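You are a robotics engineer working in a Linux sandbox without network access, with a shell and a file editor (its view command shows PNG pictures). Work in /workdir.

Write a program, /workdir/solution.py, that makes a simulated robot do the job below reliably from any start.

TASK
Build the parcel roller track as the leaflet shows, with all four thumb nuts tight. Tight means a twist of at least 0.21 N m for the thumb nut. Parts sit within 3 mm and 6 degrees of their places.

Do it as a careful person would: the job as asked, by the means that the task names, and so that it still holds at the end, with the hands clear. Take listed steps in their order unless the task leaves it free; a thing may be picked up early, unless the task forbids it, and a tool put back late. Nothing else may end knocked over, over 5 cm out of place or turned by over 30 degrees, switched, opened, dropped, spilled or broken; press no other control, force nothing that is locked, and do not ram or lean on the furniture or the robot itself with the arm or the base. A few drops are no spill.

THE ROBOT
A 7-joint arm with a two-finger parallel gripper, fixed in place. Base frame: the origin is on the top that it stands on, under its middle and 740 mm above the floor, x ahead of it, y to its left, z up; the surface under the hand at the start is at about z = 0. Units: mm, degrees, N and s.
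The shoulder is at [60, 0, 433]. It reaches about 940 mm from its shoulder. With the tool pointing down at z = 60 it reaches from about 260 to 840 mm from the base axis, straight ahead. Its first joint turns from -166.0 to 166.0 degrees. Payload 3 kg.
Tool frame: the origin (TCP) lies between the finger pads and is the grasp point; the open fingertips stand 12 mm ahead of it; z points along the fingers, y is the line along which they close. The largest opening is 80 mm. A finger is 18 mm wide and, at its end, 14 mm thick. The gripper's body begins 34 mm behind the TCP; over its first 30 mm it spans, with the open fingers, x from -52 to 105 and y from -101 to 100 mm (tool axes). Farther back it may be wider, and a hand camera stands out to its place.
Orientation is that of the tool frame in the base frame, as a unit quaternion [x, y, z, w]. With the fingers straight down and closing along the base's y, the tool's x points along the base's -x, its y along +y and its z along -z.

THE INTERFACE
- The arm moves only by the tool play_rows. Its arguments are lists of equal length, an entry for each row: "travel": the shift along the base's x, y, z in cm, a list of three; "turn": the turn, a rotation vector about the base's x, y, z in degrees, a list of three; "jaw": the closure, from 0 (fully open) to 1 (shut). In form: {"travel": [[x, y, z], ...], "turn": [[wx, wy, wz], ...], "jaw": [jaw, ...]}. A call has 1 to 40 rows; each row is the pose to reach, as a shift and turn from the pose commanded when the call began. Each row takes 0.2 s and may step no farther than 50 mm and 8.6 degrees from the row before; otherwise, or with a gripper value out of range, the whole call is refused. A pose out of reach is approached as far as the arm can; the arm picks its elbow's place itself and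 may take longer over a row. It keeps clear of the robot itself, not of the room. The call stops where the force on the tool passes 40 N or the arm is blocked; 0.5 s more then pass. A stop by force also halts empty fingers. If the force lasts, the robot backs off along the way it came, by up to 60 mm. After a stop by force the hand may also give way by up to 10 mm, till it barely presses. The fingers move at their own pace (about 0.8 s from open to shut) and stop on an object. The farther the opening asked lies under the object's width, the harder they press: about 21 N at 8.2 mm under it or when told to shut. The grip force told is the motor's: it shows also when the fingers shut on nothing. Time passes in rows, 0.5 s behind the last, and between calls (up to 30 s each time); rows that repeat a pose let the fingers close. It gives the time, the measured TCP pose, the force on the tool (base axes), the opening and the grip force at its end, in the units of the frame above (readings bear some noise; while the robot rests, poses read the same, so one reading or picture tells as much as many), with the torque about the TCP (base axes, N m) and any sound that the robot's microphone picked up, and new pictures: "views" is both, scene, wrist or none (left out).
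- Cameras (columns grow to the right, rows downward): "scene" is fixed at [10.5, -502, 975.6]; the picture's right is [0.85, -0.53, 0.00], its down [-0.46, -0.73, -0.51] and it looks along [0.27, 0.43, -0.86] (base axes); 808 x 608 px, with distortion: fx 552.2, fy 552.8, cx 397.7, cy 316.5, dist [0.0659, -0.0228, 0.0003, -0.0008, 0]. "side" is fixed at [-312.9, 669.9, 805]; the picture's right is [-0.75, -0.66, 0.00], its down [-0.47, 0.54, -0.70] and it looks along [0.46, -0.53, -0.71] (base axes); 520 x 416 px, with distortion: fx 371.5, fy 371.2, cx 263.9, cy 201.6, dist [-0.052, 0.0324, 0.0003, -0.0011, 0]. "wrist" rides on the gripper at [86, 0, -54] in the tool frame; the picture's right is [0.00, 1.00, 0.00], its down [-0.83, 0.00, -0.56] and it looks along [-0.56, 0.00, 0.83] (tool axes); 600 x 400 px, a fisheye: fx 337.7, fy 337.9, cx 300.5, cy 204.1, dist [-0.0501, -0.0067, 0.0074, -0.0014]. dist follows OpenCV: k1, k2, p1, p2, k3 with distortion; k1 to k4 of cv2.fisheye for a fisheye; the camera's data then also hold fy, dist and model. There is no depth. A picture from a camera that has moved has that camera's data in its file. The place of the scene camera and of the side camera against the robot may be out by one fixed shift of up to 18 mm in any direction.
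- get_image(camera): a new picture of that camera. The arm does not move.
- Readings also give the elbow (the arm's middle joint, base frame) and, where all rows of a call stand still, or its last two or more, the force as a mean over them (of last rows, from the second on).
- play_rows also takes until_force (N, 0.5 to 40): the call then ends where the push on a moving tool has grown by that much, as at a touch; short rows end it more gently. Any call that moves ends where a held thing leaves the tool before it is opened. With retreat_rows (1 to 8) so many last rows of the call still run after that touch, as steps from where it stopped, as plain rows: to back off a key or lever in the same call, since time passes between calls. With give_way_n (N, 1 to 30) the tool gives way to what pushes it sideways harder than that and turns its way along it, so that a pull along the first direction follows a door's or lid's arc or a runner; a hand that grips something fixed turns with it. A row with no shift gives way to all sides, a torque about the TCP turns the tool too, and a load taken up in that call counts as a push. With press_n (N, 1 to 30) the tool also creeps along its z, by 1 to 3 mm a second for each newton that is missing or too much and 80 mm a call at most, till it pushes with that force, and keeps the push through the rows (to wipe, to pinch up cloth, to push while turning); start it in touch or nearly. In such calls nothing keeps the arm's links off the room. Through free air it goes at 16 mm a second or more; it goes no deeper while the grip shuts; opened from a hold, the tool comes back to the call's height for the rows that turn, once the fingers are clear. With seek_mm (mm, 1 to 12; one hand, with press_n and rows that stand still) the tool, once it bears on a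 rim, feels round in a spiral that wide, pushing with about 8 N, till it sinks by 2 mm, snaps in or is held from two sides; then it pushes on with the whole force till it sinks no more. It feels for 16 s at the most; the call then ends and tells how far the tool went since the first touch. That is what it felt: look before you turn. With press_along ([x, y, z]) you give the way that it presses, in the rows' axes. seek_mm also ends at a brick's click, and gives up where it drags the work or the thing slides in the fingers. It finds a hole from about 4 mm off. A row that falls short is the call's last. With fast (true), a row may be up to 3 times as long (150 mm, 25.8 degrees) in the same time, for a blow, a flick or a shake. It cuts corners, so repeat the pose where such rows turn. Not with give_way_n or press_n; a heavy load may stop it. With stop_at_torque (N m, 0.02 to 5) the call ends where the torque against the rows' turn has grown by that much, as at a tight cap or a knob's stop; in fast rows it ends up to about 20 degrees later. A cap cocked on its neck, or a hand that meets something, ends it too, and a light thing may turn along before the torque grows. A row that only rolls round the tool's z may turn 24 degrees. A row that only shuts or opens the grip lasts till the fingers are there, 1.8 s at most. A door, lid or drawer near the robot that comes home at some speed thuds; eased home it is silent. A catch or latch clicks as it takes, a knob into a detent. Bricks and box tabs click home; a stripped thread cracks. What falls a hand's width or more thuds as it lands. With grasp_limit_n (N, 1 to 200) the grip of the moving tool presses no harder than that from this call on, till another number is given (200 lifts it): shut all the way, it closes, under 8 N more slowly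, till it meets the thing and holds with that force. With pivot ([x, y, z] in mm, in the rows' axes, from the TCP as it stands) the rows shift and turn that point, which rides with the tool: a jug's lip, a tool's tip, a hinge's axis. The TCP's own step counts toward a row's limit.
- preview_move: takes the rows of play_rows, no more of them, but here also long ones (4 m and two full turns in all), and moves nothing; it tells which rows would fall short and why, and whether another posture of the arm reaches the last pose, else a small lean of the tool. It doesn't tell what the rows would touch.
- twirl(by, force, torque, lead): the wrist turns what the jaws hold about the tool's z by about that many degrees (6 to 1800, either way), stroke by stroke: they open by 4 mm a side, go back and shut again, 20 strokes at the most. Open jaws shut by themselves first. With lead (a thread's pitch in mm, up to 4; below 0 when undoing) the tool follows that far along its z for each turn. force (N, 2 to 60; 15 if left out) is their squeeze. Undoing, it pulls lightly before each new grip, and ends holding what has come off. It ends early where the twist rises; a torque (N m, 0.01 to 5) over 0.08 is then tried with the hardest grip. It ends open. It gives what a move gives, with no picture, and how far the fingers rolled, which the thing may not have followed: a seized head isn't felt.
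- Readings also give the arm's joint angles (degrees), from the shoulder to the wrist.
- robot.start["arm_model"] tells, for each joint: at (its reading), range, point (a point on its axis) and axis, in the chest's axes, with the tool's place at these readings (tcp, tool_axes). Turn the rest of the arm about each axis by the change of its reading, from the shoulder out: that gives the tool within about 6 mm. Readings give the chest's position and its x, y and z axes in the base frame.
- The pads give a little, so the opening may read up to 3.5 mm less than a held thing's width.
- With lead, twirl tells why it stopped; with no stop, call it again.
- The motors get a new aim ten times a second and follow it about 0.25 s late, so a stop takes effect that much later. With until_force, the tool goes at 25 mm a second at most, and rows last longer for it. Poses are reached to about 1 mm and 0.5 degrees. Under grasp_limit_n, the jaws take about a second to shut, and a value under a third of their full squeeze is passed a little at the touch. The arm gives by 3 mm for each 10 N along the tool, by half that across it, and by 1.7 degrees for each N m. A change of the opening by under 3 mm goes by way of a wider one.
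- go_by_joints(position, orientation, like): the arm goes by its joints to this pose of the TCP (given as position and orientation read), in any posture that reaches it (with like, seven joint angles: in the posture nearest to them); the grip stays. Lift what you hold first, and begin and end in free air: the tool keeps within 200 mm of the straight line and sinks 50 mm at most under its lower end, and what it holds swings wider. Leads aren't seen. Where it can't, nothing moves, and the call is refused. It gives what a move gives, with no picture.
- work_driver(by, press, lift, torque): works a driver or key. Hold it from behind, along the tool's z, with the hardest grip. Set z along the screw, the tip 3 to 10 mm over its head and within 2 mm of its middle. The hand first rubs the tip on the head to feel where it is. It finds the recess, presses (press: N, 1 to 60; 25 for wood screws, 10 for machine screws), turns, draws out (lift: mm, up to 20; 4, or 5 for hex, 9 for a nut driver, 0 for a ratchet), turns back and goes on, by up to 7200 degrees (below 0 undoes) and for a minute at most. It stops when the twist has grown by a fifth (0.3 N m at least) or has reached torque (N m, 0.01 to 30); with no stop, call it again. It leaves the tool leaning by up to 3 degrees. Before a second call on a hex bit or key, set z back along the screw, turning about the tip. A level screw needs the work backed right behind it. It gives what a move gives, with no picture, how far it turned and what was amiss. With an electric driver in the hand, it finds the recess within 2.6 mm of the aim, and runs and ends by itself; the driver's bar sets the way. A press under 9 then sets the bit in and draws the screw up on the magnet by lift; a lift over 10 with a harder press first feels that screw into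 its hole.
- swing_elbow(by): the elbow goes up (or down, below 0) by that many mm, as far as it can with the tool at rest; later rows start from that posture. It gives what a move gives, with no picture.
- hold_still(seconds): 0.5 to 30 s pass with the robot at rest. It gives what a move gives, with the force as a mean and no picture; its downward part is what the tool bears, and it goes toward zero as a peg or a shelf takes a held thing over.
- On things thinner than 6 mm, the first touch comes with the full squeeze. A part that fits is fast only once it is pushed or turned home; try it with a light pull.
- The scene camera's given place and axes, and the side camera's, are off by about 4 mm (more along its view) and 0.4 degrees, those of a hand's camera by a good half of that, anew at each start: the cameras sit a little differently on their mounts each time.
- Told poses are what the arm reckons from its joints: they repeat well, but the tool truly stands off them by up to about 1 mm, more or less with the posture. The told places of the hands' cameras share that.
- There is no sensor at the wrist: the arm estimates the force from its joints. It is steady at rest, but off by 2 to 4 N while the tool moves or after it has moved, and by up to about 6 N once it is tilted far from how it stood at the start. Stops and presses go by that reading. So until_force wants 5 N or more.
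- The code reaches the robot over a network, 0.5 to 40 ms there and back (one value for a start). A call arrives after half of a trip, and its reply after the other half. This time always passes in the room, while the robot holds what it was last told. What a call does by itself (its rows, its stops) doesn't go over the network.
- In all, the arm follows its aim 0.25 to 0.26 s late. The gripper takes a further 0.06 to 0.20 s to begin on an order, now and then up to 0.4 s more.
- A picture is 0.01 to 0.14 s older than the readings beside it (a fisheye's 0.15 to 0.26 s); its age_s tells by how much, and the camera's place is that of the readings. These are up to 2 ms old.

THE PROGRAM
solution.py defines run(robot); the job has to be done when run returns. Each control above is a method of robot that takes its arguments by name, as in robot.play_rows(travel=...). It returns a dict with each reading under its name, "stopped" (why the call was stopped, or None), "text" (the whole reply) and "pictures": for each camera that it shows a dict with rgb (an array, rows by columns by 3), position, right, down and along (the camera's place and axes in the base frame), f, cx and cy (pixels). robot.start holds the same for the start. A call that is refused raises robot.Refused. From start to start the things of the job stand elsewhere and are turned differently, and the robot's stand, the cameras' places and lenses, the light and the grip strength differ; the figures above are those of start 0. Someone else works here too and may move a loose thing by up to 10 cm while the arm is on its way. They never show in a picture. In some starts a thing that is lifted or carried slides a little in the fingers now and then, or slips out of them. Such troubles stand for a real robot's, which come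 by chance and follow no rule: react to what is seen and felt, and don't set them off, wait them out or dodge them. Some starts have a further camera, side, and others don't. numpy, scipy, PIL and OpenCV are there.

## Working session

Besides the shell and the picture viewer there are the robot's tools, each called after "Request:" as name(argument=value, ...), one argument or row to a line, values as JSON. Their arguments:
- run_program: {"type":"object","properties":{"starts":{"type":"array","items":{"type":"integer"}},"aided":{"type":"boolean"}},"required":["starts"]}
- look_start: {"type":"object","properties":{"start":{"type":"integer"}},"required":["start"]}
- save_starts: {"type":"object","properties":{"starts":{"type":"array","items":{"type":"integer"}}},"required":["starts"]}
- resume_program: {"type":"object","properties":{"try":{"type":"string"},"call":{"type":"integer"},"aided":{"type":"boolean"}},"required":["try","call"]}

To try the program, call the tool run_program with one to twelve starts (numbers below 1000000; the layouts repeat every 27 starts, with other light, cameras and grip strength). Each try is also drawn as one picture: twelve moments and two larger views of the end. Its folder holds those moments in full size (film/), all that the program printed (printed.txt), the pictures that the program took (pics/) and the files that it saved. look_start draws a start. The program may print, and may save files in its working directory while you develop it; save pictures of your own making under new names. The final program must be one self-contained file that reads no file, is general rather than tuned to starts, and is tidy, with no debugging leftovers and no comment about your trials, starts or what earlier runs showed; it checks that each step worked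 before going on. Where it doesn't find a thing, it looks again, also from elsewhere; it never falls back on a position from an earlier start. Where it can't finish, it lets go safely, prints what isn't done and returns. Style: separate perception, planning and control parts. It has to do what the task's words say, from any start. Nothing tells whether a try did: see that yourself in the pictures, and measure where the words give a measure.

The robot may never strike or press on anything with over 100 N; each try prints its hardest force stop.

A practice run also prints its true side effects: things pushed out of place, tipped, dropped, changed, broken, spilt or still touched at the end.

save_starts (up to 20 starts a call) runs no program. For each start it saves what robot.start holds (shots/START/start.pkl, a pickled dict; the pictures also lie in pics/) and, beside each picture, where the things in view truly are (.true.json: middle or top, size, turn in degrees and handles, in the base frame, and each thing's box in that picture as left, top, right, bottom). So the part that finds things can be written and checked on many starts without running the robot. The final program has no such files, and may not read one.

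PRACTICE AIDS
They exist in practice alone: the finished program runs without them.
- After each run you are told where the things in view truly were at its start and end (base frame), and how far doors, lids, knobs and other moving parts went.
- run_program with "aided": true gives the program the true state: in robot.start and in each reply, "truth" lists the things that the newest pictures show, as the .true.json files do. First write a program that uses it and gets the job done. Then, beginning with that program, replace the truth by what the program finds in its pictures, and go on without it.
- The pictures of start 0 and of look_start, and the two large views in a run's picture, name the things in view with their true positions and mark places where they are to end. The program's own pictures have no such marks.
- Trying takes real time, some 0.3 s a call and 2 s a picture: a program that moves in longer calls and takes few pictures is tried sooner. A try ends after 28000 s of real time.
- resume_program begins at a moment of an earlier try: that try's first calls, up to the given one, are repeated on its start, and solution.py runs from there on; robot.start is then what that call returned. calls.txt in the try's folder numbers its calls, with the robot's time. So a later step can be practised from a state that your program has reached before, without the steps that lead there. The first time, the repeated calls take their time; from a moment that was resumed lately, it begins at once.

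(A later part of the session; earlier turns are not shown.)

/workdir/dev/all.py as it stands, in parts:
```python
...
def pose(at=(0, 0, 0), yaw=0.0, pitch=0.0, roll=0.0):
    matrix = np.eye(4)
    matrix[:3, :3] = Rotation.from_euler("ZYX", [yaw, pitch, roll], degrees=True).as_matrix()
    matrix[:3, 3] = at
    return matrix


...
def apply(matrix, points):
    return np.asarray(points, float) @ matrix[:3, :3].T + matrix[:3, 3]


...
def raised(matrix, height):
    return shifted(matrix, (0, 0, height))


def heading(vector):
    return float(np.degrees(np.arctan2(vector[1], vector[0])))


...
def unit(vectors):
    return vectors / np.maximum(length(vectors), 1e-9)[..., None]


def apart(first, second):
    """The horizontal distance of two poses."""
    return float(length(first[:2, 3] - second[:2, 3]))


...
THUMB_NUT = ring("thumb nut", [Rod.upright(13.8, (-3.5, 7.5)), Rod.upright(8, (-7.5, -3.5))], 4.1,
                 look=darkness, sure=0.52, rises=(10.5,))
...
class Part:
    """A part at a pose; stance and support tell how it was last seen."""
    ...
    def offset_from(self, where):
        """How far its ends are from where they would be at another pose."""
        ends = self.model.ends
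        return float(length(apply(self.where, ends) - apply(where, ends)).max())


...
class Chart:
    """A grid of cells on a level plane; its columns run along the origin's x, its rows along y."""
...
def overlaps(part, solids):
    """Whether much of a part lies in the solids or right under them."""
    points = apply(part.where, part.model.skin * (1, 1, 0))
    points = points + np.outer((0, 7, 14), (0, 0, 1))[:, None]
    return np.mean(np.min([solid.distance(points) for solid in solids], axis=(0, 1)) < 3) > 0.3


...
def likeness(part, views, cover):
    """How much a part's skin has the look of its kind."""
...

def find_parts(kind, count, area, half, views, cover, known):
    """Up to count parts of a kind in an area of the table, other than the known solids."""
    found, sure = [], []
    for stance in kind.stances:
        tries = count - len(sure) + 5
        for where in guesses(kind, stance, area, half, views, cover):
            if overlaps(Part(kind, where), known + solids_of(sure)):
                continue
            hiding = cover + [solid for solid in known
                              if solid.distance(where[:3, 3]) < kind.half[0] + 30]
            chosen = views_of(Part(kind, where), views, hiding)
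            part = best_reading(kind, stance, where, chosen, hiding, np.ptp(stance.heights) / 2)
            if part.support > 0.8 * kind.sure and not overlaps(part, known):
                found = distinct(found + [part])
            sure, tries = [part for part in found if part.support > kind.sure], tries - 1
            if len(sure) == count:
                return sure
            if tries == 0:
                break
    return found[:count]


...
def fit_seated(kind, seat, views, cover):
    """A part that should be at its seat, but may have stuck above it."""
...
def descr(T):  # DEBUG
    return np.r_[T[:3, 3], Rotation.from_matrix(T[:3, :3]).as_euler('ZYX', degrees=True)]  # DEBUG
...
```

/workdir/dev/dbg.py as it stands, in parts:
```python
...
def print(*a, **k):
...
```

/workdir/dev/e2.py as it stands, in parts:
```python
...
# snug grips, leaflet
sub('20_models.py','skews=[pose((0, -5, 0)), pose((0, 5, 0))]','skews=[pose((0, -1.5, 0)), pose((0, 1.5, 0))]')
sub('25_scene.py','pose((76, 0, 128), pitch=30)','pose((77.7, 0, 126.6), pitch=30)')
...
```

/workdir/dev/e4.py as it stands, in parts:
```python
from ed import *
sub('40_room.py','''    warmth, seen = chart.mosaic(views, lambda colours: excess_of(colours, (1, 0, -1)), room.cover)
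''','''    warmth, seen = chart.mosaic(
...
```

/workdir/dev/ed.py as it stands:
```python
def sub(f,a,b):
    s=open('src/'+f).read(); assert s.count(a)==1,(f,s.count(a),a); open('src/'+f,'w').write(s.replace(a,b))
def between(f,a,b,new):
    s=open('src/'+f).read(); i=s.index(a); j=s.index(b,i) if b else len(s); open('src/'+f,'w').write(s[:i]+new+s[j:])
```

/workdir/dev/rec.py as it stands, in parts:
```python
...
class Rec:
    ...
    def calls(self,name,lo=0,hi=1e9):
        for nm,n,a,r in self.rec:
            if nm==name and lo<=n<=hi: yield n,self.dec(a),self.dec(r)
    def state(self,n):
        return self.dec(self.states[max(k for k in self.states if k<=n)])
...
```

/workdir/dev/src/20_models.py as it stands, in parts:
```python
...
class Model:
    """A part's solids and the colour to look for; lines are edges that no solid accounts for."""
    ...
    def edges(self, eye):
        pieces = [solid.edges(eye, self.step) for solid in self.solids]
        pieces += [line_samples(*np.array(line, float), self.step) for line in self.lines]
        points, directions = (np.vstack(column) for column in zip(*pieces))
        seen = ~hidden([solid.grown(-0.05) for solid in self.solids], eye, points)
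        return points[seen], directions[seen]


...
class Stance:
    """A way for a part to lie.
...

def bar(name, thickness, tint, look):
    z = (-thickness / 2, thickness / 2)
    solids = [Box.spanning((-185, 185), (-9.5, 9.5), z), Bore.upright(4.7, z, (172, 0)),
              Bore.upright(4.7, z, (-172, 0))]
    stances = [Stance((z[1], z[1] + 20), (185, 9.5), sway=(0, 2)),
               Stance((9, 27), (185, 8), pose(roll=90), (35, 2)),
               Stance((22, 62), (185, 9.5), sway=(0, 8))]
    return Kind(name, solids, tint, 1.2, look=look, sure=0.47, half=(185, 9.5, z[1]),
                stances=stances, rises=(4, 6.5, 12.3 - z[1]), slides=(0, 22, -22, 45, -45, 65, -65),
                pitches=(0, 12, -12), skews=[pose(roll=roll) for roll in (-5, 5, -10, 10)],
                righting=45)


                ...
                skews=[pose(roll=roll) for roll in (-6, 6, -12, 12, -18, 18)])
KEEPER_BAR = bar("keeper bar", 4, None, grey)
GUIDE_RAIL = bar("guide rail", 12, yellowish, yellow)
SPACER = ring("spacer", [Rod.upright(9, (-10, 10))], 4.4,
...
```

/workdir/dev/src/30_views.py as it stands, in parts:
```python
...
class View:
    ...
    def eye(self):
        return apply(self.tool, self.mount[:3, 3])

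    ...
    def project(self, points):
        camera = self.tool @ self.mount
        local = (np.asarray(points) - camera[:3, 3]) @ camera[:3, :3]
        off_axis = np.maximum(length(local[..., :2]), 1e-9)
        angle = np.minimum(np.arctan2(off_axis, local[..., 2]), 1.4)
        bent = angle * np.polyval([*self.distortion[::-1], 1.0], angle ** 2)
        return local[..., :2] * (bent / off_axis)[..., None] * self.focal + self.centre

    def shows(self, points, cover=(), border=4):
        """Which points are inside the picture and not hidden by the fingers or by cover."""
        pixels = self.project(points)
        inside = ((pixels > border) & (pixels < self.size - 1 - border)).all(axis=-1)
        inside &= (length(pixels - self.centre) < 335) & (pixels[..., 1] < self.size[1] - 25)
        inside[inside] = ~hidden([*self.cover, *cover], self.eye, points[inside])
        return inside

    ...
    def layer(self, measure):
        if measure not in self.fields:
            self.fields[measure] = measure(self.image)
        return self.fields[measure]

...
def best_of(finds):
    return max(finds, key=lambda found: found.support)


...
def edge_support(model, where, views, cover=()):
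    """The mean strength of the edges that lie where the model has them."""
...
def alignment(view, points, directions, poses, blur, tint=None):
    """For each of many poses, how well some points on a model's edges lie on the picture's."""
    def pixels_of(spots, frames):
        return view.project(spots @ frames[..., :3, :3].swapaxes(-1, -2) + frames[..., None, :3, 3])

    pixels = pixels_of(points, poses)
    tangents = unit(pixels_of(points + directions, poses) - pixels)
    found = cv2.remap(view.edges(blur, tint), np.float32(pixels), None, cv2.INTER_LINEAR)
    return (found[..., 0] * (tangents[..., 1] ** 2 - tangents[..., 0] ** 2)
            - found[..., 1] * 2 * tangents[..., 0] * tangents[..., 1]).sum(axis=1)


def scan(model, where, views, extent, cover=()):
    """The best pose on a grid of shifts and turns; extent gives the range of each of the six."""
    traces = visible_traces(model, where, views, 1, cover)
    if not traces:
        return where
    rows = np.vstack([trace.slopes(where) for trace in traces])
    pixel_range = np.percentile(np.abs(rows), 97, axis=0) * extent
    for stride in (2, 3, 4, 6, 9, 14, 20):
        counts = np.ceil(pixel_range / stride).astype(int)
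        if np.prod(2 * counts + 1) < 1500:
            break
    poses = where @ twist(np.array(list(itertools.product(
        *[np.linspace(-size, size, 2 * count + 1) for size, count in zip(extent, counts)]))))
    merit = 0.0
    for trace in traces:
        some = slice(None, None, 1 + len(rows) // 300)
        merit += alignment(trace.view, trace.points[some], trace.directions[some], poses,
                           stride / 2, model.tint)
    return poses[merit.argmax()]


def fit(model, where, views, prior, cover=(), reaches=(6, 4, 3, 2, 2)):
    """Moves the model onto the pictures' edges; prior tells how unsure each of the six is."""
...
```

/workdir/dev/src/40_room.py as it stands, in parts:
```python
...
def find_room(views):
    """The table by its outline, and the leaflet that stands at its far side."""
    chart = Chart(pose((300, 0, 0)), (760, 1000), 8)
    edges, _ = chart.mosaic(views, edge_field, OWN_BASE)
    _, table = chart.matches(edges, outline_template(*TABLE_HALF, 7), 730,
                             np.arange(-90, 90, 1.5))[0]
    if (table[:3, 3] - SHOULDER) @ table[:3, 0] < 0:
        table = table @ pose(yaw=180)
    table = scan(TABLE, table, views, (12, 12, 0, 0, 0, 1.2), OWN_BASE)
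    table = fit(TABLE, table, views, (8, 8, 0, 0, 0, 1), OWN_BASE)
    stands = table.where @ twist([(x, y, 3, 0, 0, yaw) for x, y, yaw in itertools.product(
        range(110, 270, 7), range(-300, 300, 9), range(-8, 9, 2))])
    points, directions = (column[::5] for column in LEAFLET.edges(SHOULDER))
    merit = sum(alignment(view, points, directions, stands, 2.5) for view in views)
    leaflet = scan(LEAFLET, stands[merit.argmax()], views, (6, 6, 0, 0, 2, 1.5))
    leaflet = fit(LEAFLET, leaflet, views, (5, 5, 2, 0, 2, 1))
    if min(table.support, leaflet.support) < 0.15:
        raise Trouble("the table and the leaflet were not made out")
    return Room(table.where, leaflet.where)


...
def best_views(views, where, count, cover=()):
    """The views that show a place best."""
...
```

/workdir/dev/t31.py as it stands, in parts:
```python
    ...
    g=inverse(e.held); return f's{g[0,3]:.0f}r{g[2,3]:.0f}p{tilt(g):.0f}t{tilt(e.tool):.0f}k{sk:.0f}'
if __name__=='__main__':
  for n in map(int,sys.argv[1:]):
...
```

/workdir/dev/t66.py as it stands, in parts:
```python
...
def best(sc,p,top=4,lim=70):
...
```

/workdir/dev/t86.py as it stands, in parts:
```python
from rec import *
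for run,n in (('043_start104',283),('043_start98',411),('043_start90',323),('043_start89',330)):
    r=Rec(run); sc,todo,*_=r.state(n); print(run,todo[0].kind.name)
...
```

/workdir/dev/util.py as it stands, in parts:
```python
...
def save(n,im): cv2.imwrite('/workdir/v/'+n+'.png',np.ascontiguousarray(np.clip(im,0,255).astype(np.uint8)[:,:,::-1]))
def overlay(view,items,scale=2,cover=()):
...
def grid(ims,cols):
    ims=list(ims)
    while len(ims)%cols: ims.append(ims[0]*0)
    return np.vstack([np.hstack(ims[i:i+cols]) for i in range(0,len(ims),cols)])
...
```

```bash
cd /workdir/dev; python3 - <<'E'
from ed import *
sub('20_models.py','rises=(4, 6.5, 12.3 - z[1]), slides','rises=rises, slides')
sub('20_models.py','def bar(name, thickness, tint, look):','def bar(name, thickness, tint, look, rises):')
sub('20_models.py','bar("keeper bar", 4, None, grey)','bar("keeper bar", 4, None, grey, (4, 6.5, 9.5))')
sub('20_models.py','bar("guide rail", 12, yellowish, yellow)','bar("guide rail", 12, yellowish, yellow, (4, 6.5))')
sub('30_views.py','''    """For each of many poses, how well some points on a model's edges lie on the picture's."""''','''    """For each of many poses, how well each point on a model's edges lies on the picture's."""''')
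sub('30_views.py','''            - found[..., 1] * 2 * tangents[..., 0] * tangents[..., 1]).sum(axis=1)''','''            - found[..., 1] * 2 * tangents[..., 0] * tangents[..., 1])''')
sub('30_views.py','''                           stride / 2, model.tint)
''','''                           stride / 2, model.tint).sum(axis=1)
''')
sub('40_room.py','merit = sum(alignment(view, points, directions, stands, 2.5) for view in views)','merit = sum(alignment(view, points, directions, stands, 2.5).sum(axis=1) for view in views)')
E
cat > t87.py <<'E'
from rec import *
PROPPED=Stance((2,110),(185,9.5),sway=(8,3))
def without_edges(view, solids):
    other, mask = copy.copy(view), np.ones(view.image.shape[:2], np.float32)
    points,_ = Model("known", solids, step=1.5).edges(view.eye)
    column,row = np.rint(view.project(points[view.shows(points)])).astype(int).T
    mask[row,column]=0
    other.fields={edge_field: view.layer(edge_field)*cv2.erode(mask,np.ones((5,5)))[...,None]}
    return other
def line_merits(view, ends, tint, blur, count=36):
    points=np.linspace(ends[:,0],ends[:,1],count,axis=1)
    pixels=view.project(points); tangents=unit(np.gradient(pixels,axis=1))
    found=cv2.remap(view.edges(blur,tint),np.float32(pixels),None,cv2.INTER_LINEAR)
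    return np.maximum(found[..., 0] * (tangents[..., 1] ** 2 - tangents[..., 0] ** 2)- found[..., 1] * 2 * tangents[..., 0] * tangents[..., 1],0)
def long_edges(kind, view, area, count):
    yaws,offsets=np.arange(0,180,0.75),np.arange(-200,200,2.0)
    merits=[];ends=[]
    for yaw in yaws:
        e=np.stack([apply(raised(area,50)@pose(yaw=yaw),np.c_[np.full(len(offsets),x),offsets,0*offsets]) for x in (-300,300)],1)
        m=ndimage.uniform_filter1d(line_merits(view,e,kind.tint,1.0,61),37,axis=1,mode='constant')
        mid=e[:,0]+(e[:,1]-e[:,0])*m.argmax(1)[:,None]/60; d=(e[:,1]-e[:,0])*0.3
        merits.append(m.max(1)); ends.append(np.stack([mid-d,mid+d],1))
    merits,ends=np.array(merits),np.array(ends)
    peaks=merits==ndimage.maximum_filter(merits,(7,5))
    return ends[peaks][np.argsort(-merits[peaks])[:count]]
def lines3d(kind, area, views, known):
    views=[without_edges(v,known) for v in views]; out=[]
    H=np.array([h for h in itertools.product(range(0,116,3),repeat=2) if abs(h[0]-h[1])<95],float)
    for view in views[:2]:
        for ends in long_edges(kind,view,area,25):
            rays=ends-view.eye; L=view.eye+rays*((H-view.eye[2])/rays[:,2])[...,None]
            M=np.array([line_merits(o,L,kind.tint,1.0).mean(1) for o in views])
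            m=np.sqrt(M).mean(0)**2; out.append((m.max(),L[m.argmax()]))
    return sorted(out,key=lambda o:-o[0])
def bar_at(kind, ends, views, cover):
    d=ends[1]-ends[0]; line=pose(ends.mean(0),heading(d),-np.degrees(np.arcsin(unit(d)[2])))
    poses=[line@pose(roll=roll)@pose((0,side*kind.half[1],-kind.half[2])) for roll in range(-90,90,15) for side in (-1,1)]
    poses.sort(key=lambda w:-edge_support(kind,w,views,cover)); best=[]
    for w in poses[:3]:
        w=scan(kind,w,views,(60,0,0,0,0,0),cover); best.append(fit(kind,w,views,(3,2,2,8,1,1),cover))
    return best_of(best)
if __name__=='__main__':
  r=Rec('043_start90')
  for n,a,res in r.calls('find_parts',340,450):
    kind,count,area,half,views,cover,known=a
    if kind is not KEEPER_BAR: continue
    t=time.time(); vs=best_views(views,area,4,cover); print(n,area[:3,3],[v.number for v in vs])
    L=lines3d(kind,area,vs,known); print(time.time()-t)
    for m,e in L[:8]:
        f=bar_at(kind,e,vs,cover); print(round(m,3),e.round().ravel(),descr(f.where).round(),round(f.support,2),overlaps(Part(kind,f.where),known))
    print(time.time()-t)
E
OMP_NUM_THREADS=1 python3 t87.py
```

```text
350 [353.26 181.81   0.  ] []
0.004467010498046875
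0.004480600357055664
390 [294.99 145.02   0.  ] [374, 390]
1.7778043746948242
0.535 [489. -75.   3. 487. 341.   6.] [493. 138.  -4.  90.  -1.  47.] 0.54 True
0.528 [485.  38.   6. 490. 453.   6.] [497. 272.  12.  89.  -0. -46.] 0.35 True
0.458 [383. 181.  24. -10. 189.  21.] [150. 178.  24. 180.  -0.  31.] 0.58 True
0.443 [-22. 189.  24. 377. 186.  18.] [172. 177.  22.  -1.   1. -25.] 0.63 True
0.429 [188. 101.  21. 182. 520.   9.] [197. 312.  15.  91.   1. -19.] 0.33 False
0.378 [190.  55.  24. 184. 450.  12.] [198. 205.  19.  91.   1. -28.] 0.35 False
0.376 [369. 173.  39.  -9. 186.  12.] [180. 176.  34. 178.   4.  60.] 0.42 True
0.375 [459. 118. 108. 251. 184.  21.] [297. 161.  44. 162.  21.  23.] 0.31 False
4.4509148597717285
442 [294.93 145.2    0.  ] [425, 411]
1.9883027076721191
0.689 [482. -55.  18. 482. 338.  18.] [493. 120.  18.  90.  -1. -20.] 0.53 True
0.677 [486. -75.   9. 482. 326.  18.] [495. 116.  12.  91.  -1. -15.] 0.54 True
0.479 [ 474. -140.   48.  508.  232.   33.] [488.  52.  50.  85.   2.  70.] 0.38 False
0.476 [479. -49.  21. 521. 316.  42.] [499. 118.  39.  84.  -3. -92.] 0.41 True
0.462 [ 440. -150.  114.  513.  211.   24.] [479.  36.  77.  79.  14. -94.] 0.39 False
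0.449 [ 426. -148.  105.  518.  212.   27.] [474.  33.  75.  75.  13. -84.] 0.32 False
0.427 [ 409. -152.   81.  527.  235.    0.] [469.  26.  52.  73.  11. -79.] 0.25 False
0.42 [ 501. -168.    0.  478.  189.   72.] [487.  48.  33.  94. -12.  73.] 0.36 True
5.162835121154785
```

```bash
cd /workdir/dev; sed -i 's/vs=best_views(views,area,4,cover)/vs=best_views(views,raised(area,100),4)/' t87.py; OMP_NUM_THREADS=1 python3 t87.py
```

```text
350 [353.26 181.81   0.  ] [348, 350]
2.7065720558166504
0.563 [487. -76.   6. 489. 355.   3.] [485. 134.  11.  90.   1.  64.] 0.42 True
0.516 [474. -13.  51. 485. 365.  15.] [482. 168.  27.  88.   7.  57.] 0.4 False
0.513 [368.  24.  81. 334. 345.  60.] [354. 173.  63.  96.   5.  64.] 0.51 False
0.501 [369.  26. 105. 342. 311.  75.] [363. 168.  85.  96.   6.  28.] 0.4 False
0.491 [184. 387.   6. 620. 390.   0.] [394. 384.  10.   0.   0. -47.] 0.58 False
0.468 [490.  51.   0. 465. 369.  87.] [491. 155.  27.  94. -15. -14.] 0.37 True
0.468 [610. 369.  30. 208. 392.   0.] [412. 384.  11. 179.   1.  47.] 0.54 False
0.45 [361.  78.  87. 326. 434.  48.] [351. 195.  82.  96.   5. -89.] 0.41 False
6.30051589012146
390 [294.99 145.02   0.  ] [376, 378, 358, 356]
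3.6771039962768555
0.613 [489. -65.   3. 486. 350.   9.] [496. 169.   9.  90.  -1. -31.] 0.48 True
0.599 [488. -84.   6. 484. 329.  12.] [496. 120.   8.  90.  -0. -19.] 0.55 True
0.49 [ 484. -170.   18.  506.  228.   36.] [502.  12.  26.  87.  -2.  -9.] 0.37 True
0.478 [ 486. -147.   21.  508.  244.   36.] [492.  54.  33.  87.  -2.  63.] 0.37 True
0.468 [ 502. -143.    0.  478.  256.   60.] [484.  23.  36.  94.  -9.  54.] 0.36 False
0.454 [ 496. -104.   15.  498.  297.   27.] [493. 120.  16.  90.  -3.  -2.] 0.36 True
0.449 [468. -24.  69. 486. 337.  -0.] [489. 154.  31.  87.  11.  -6.] 0.36 True
0.422 [369.  17.  90. 333. 334.  69.] [354. 167.  72.  96.   5. -96.] 0.48 False
10.212587833404541
442 [294.93 145.2    0.  ] [427, 429, 409, 425]
3.297863721847534
0.643 [491. -79.   0. 486. 339.   9.] [497. 159.   3.  91.  -1.  -1.] 0.6 True
0.641 [486. -82.   9. 486. 330.   9.] [497. 121.   8.  90.  -0. -21.] 0.0 True
0.569 [455. -13.  84. 489. 334.   0.] [483. 166.  40.  84.  14. -22.] 0.42 True
0.521 [464. -60.  60. 454. 280.  87.] [461. 115.  62.  92.  -4.  67.] 0.45 False
0.47 [ 480. -188.   21.  507.  207.   33.] [501.  17.  24.  85.  -0.  17.] 0.38 True
0.46 [ 485. -144.   24.  506.  243.   39.] [489.  50.  39.  87.  -2.  61.] 0.36 False
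0.449 [ 488. -162.   15.  480.  246.    0.] [491.  40.  -1.  92.   2.  59.] 0.34 True
0.437 [222. -73.   0. 642. -59.   3.] [432. -73.  -3.   1.  -1.  56.] 0.48 False
9.823115348815918
```

```bash
cd /workdir/dev; python3 - <<'E'
s=open('t87.py').read()
s=s.replace('''def without_edges(view, solids):''','''def without_edges(view, solids, leaflet):''')
s=s.replace('''    column,row =''','''    points=np.vstack([points,Chart(leaflet@pose((74,0,128),pitch=-60),(162,222),2).points.reshape(-1,3)])
    column,row =''')
s=s.replace("def lines3d(kind, area, views, known):","def lines3d(kind, area, views, known, leaflet):").replace("without_edges(v,known)","without_edges(v,known,leaflet)").replace("lines3d(kind,area,vs,known)","lines3d(kind,area,vs,known,r.state(n)[0].room.leaflet)")
s=s.replace("poses[:3]","poses[:5]").replace("overlaps(Part(kind,f.where),known))","overlaps(Part(kind,f.where),known),round(likeness(Part(kind,f.where),vs,cover),2)); F.append(f)").replace("    for m,e in L[:8]:","    F=[]\n    for m,e in L[:8]:")
s+='''    f=best_of(f for f in F if apart(f.where,pose((357,168,0)))<30)
    if n==350: save('a',grid([overlay(v,[(kind,f.where)],2) for v in vs],1))
'''
open('t87.py','w').write(s)
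E
OMP_NUM_THREADS=1 python3 t87.py
```

```text
350 [353.26 181.81   0.  ] [348, 350]
2.824712038040161
0.513 [368.  24.  81. 334. 345.  60.] [354. 173.  63.  96.   5.  64.] 0.51 False 0.88
0.501 [369.  26. 105. 342. 311.  75.] [363. 168.  85.  96.   6.  28.] 0.4 False 0.47
0.451 [ 98. 388.   3. 532. 388.   3.] [309. 394.  -5.   0.   0. -47.] 0.45 False 0.09
0.45 [361.  78.  87. 326. 434.  48.] [ 348.  237.   63.   96.    6. -101.] 0.53 False 0.83
0.432 [640. 383.   6. 209. 390.   3.] [400. 384.  13. 180.   0.  59.] 0.62 False 0.03
0.424 [491. 388.   3.  78. 380.  21.] [ 284.  386.    7. -178.   -2.   47.] 0.46 False 0.04
0.412 [ 59. 385.   3. 495. 388.   6.] [278. 383.  11.  -0.  -0. -47.] 0.47 False 0.05
0.369 [522. 213. 111. 240. 270.  30.] [328. 247.  46. 168.  17. -41.] 0.24 True 0.31
7.453202724456787
390 [294.99 145.02   0.  ] [376, 378, 358, 356]
3.1934139728546143
0.422 [369.  17.  90. 333. 334.  69.] [354. 167.  72.  96.   5. -96.] 0.48 False 0.94
0.413 [380.  -7.  81. 346. 323.  51.] [364. 146.  56.  96.   5.  80.] 0.46 False 0.9
0.382 [ 43. 216. 108. 354. 218.  15.] [261. 216.  53.   0.  18. -82.] 0.2 True 0.63
0.38 [372. -19.  90. 336. 294.  81.] [352. 181.  74.  96.   3. -96.] 0.45 False 0.93
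0.377 [374. 222.  21.  78. 215. 114.] [ 213.  227.   68. -179.  -18.   -1.] 0.27 True 0.5
0.368 [363. 214.  27.  46. 218. 102.] [ 256.  218.   59. -180.  -13.  -92.] 0.22 False 0.63
0.368 [373.  63.  75. 336. 416.  45.] [357. 216.  51.  96.   6.  81.] 0.45 False 0.92
0.365 [373.  -3.  39. 382. 367.  45.] [368. 167.  41.  89.  -2.  37.] 0.37 True 0.36
12.271570682525635
442 [294.93 145.2    0.  ] [427, 429, 409, 425]
4.033770561218262
0.426 [366.  22.  96. 337. 341.  54.] [354. 171.  69.  96.   7. -98.] 0.54 False 0.95
0.418 [369. -12. 111. 340. 293.  66.] [354. 173.  75.  96.   6. -98.] 0.52 False 0.94
0.416 [381.  -9.  78. 347. 324.  48.] [363. 161.  54.  96.   5.  81.] 0.5 False 0.84
0.4 [ 49. 215. 114. 350. 215.  30.] [260. 219.  66.   1.  15.  90.] 0.23 False 0.64
0.375 [350. 212.  69.  51. 216. 108.] [163. 216.  85. 179.  -7. -91.] 0.32 False 0.62
0.371 [374. 222.  21.  78. 215. 114.] [ 213.  228.   68. -178.  -18.   -2.] 0.28 True 0.6
0.363 [372.  11.  45. 385. 389.  30.] [370. 207.  40.  88.   3.  43.] 0.42 True 0.45
0.355 [ 73. 216. 105. 363. 214. 111.] [160. 225. 104.  -0.  -1.  -4.] 0.35 False 0.48
13.386703729629517
```

View /workdir/v/a.png

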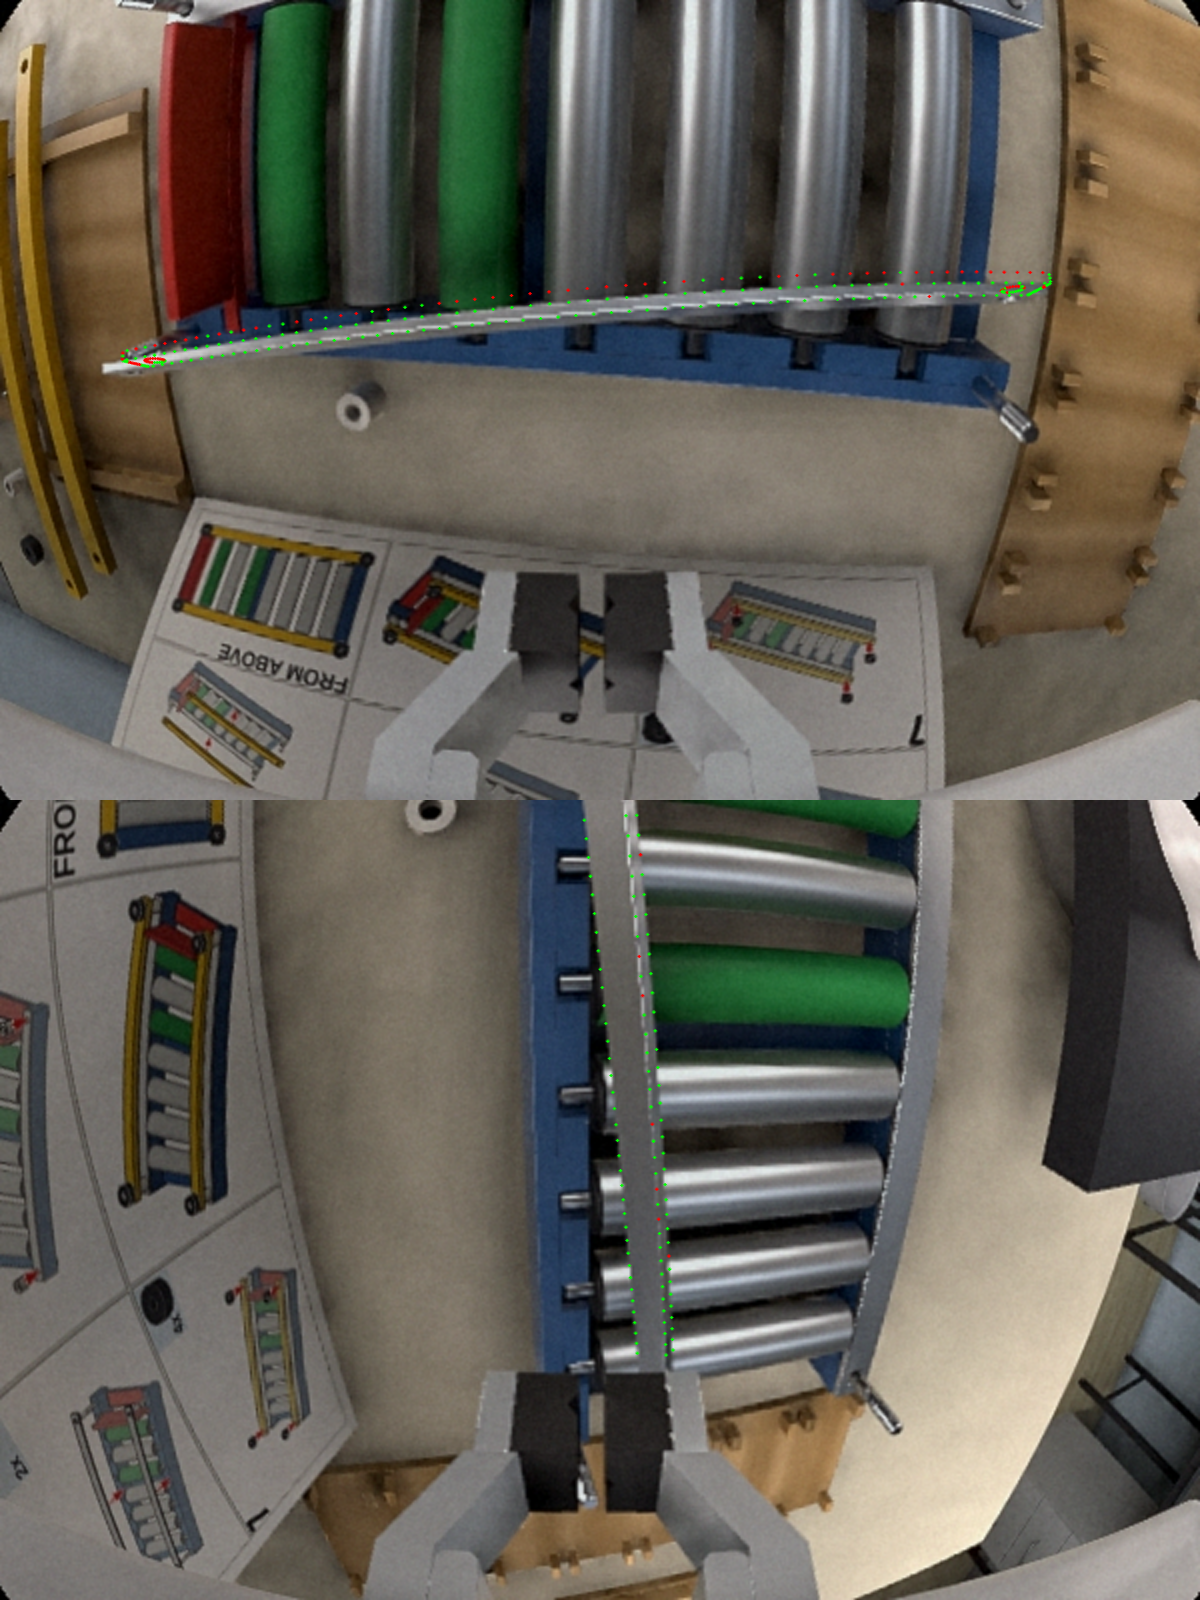

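```bash
cd /workdir/dev; python3 - <<'E'
s=open('t87.py').read()
i=s.index('def bar_at'); j=s.index("if __name__")
s=s[:i]+'''def bar_at(kind, ends, views, cover):
    d=ends[1]-ends[0]; line=pose(ends.mean(0),heading(d),-np.degrees(np.arcsin(unit(d)[2])))
    return rolled(kind,line,views,cover)
def rolled(kind,where,views,cover):
    for rolls in (range(0,180,30),(0,-15,15)):
        starts=[scan(kind,where@pose(roll=roll),views,(0,13,13,8,0,0),cover) for roll in rolls]
        where=best_of(fit(kind,s,views,(0,3,3,8,1.5,1),cover,(6,4,3,2)) for s in starts).where
        where=scan(kind,where,views,(60,0,0,0,0,0),cover)
    return fit(kind,where,views,(3,2,2,5,1,1),cover)
'''+s[j:]
s=s.replace("340,450","340,700").replace("L[:8]","L[:5]").replace("if n==350","if n==3500").replace("    f=best_of(f for f in F if apart(f.where,pose((357,168,0)))<30)\n","")
open('t87.py','w').write(s)
E
OMP_NUM_THREADS=1 python3 t87.py
```

```text
350 [353.26 181.81   0.  ] [348, 350]
2.320190906524658
0.513 [368.  24.  81. 334. 345.  60.] [359. 185.  42.  96.   5.  79.] 0.58 True 0.82
0.501 [369.  26. 105. 342. 311.  75.] [358. 158.  63.  96.   5.  79.] 0.61 False 0.86
0.451 [ 98. 388.   3. 532. 388.   3.] [310. 395.   0.   0.   0. 134.] 0.49 False 0.02
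0.45 [361.  78.  87. 326. 434.  48.] [353. 194.  67.  96.   5.  77.] 0.56 False 0.87
0.432 [640. 383.   6. 209. 390.   3.] [ 422.  384.   10. -180.   -0.   47.] 0.57 False 0.03
6.874768495559692
390 [294.99 145.02   0.  ] [376, 378, 358, 356]
3.9405555725097656
0.422 [369.  17.  90. 333. 334.  69.] [357. 167.  73.  96.   4.  67.] 0.59 False 0.89
0.413 [380.  -7.  81. 346. 323.  51.] [357. 167.  73.  96.   4.  67.] 0.59 False 0.89
0.382 [ 43. 216. 108. 354. 218.  15.] [265. 208.  48.   1.  16.   5.] 0.21 True 0.38
0.38 [372. -19.  90. 336. 294.  81.] [357. 167.  73.  96.   4.  67.] 0.59 False 0.89
0.377 [374. 222.  21.  78. 215. 114.] [ 311.  208.   36. -179.  -15.  174.] 0.21 False 0.37
12.193171977996826
442 [294.93 145.2    0.  ] [427, 429, 409, 425]
3.7611281871795654
0.426 [366.  22.  96. 337. 341.  54.] [357. 167.  69.  96.   6.  67.] 0.56 False 0.89
0.418 [369. -12. 111. 340. 293.  66.] [357. 167.  70.  96.   5.  67.] 0.56 False 0.89
0.416 [381.  -9.  78. 347. 324.  48.] [357. 167.  70.  96.   5.  67.] 0.56 False 0.89
0.4 [ 49. 215. 114. 350. 215.  30.] [255. 207.  65.   0.  15.   4.] 0.21 False 0.51
0.375 [350. 212.  69.  51. 216. 108.] [ 163.  214.   80. -180.  -10.   89.] 0.31 False 0.77
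11.862213611602783
489 [295.09 144.94   0.  ] [473, 475, 455, 457]
4.3707520961761475
0.472 [370.  15.  87. 335. 336.  63.] [356. 167.  73.  96.   4.  70.] 0.53 False 0.89
0.438 [366.  32.  90. 336. 370.  51.] [356. 167.  73.  96.   5.  70.] 0.53 False 0.89
0.435 [375.   3.  93. 336. 309.  87.] [356. 167.  73.  96.   4.  70.] 0.53 False 0.89
0.385 [379. -34.  93. 354. 300.  33.] [357. 167.  72.  96.   5.  70.] 0.54 False 0.89
0.38 [373. 221.  24.  78. 215. 114.] [ 320.  207.   40. -180.  -18.  175.] 0.23 False 0.4
12.055214643478394
535 [294.91 144.95   0.  ] [520, 522, 502, 500]
3.2374885082244873
0.415 [372.  10.  81. 332. 332.  72.] [357. 167.  72.  96.   5.  68.] 0.56 False 0.9
0.402 [380.  -7.  81. 347. 324.  48.] [357. 168.  72.  96.   5.  68.] 0.56 False 0.9
0.398 [385. 224.  15.  73. 215. 102.] [ 273.  219.   56. -179.  -14.   80.] 0.23 True 0.59
0.382 [376. -29.  75. 338. 296.  78.] [357. 167.  72.  96.   4.  68.] 0.56 False 0.9
0.371 [364. 214.  24.  43. 218.  99.] [ 204.  226.   74. -180.  -12.   -3.] 0.32 False 0.61
10.599673509597778
558 [485.3 193.    0. ] [551, 558]
2.7587053775787354
0.504 [392. -76.  75. 384. 232.   3.] [381. 169.   5.  92.  13. 151.] 0.44 True 0.33
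0.487 [364.  11. 108. 351. 238.  69.] [354. 180.  72.  95.   7.  66.] 0.64 False 0.92
0.473 [361.  55.  93. 325. 247. 111.] [357. 156.  76.  99.  -0.  61.] 0.56 False 0.89
0.431 [399.  47.  27. 329. 234. 114.] [371. 154.  48. 111. -24.  60.] 0.41 False 0.84
0.302 [ 368. -110.   42.  380.  271.   39.] [376. 162.  34.  89.   0. 162.] 0.68 True 0.0
7.839598178863525
574 [424.82 -54.93   0.  ] [574, 571]
2.7822368144989014
0.364 [ 29. -69.   0. 470. -68.   3.] [297. -74. -12.   0.   0.  63.] 0.31 False 0.1
0.349 [ 49. -71.   9. 477. -69.   0.] [318. -79.   4.   0.   0.  12.] 0.29 False 0.06
0.335 [526. -71.   0. 106. -68.  15.] [ 315.  -79.    3. -180.   -0.  167.] 0.32 False 0.06
0.329 [577. -71.   6. 142. -67.   3.] [ 441.  -79.    3. -180.   -0.  168.] 0.37 False 0.03
0.271 [ 296. -353.   66.  255.  -35.    0.] [ 285. -251.   32.   97.   10.   56.] 0.27 False 0.08
7.764768362045288
615 [294.98 145.07   0.  ] [599, 601, 581, 583]
3.587977886199951
0.459 [371.  12.  84. 333. 334.  69.] [357. 168.  73.  96.   5.  67.] 0.55 False 0.88
0.453 [369.  27.  78. 331. 352.  75.] [357. 168.  73.  96.   4.  67.] 0.55 False 0.88
0.424 [384. -15.  72. 343. 318.  63.] [356. 168.  75.  96.   4.  68.] 0.54 False 0.88
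0.392 [ 49. 214. 114. 350. 215.  30.] [208. 207.  70.   0.  17.   3.] 0.35 False 0.5
0.366 [374. 222.  21.  78. 215. 114.] [ 326.  208.   31. -179.  -18.  177.] 0.21 True 0.42
11.08522891998291
663 [295.   145.02   0.  ] [649, 651, 630, 628]
3.054088592529297
0.466 [366.  22.  96. 336. 339.  57.] [357. 168.  72.  96.   5.  68.] 0.57 False 0.89
0.46 [381. -10.  78. 346. 323.  51.] [357. 168.  72.  96.   5.  68.] 0.57 False 0.89
0.434 [367.  34.  93. 332. 368.  54.] [357. 167.  72.  96.   5.  68.] 0.57 False 0.89
0.377 [373.  11.  45. 383. 381.  39.] [375. 168.  38.  89.   0.  -9.] 0.6 True 0.0
0.374 [373. 221.  24.  78. 215. 114.] [ 320.  207.   39. -180.  -18.  174.] 0.23 False 0.41
10.31892728805542
```

```bash
cd /workdir/dev; cat > t88.py <<'E'
from rec import *
import collections
S=collections.defaultdict(list)
for run in ('042_start110','042_start113','042_start95','043_start89','042_start132'):
    r=Rec(run); prev=None; seen=set()
    for n,a,res in r.calls('fit_seated'):
        kind,seat,views,cover=a; key=(kind.name,tuple((seat[:3,3]/30).round()))
        if key not in seen:
            seen.add(key); S[kind.name,'there'].append((res.support,likeness(res,views,cover)))
            if prev:
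                f=fit_seated(kind,seat,prev,cover); S[kind.name,'absent'].append((f.support*(f.offset_from(seat)<(11 if kind is THUMB_NUT else 4)),likeness(f,prev,cover)))
        prev=views
for k,v in sorted(S.items()):
    v=np.array(v); print(k,len(v),np.percentile(v[:,0],[0,10,50,90,100]).round(2),np.percentile(v[:,1],[0,10,50,90,100]).round(2))
E
OMP_NUM_THREADS=1 python3 t88.py
```

```text
('brake roller', 'absent') 10 [0. 0. 0. 0. 0.] [0. 0. 0. 0. 0.]
('brake roller', 'there') 10 [0.43 0.45 0.55 0.6  0.61] [0.92 0.96 0.96 0.96 0.97]
('end stop', 'absent') 5 [0.11 0.12 0.12 0.16 0.19] [0.32 0.34 0.36 0.36 0.36]
('end stop', 'there') 5 [0.48 0.48 0.57 0.61 0.61] [0.86 0.9  0.96 0.97 0.97]
('guide rail', 'absent') 10 [0. 0. 0. 0. 0.] [0. 0. 0. 0. 0.]
('guide rail', 'there') 10 [0.44 0.59 0.65 0.7  0.71] [0.68 0.72 0.95 0.97 0.97]
('keeper bar', 'absent') 10 [0.   0.   0.46 0.57 0.58] [0.   0.   0.05 0.28 0.38]
('keeper bar', 'there') 10 [0.38 0.52 0.64 0.71 0.76] [0.8  0.81 0.92 0.95 0.95]
('spacer', 'absent') 20 [0.   0.   0.21 0.32 0.38] [-1.02 -0.77 -0.41  0.07  0.12]
('spacer', 'there') 20 [0.36 0.44 0.55 0.59 0.69] [0.31 0.37 0.47 0.79 1.  ]
('steel roller', 'absent') 20 [0.   0.   0.   0.26 0.31] [0.   0.2  0.33 0.4  0.41]
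('steel roller', 'there') 25 [0.47 0.53 0.56 0.62 0.64] [0.81 0.83 0.91 0.94 0.96]
('thumb nut', 'absent') 21 [0.   0.17 0.21 0.24 0.68] [-0.31 -0.15 -0.03  0.1   0.89]
('thumb nut', 'there') 21 [0.53 0.59 0.66 0.7  0.7 ] [0.28 0.49 0.89 1.35 1.44]
```

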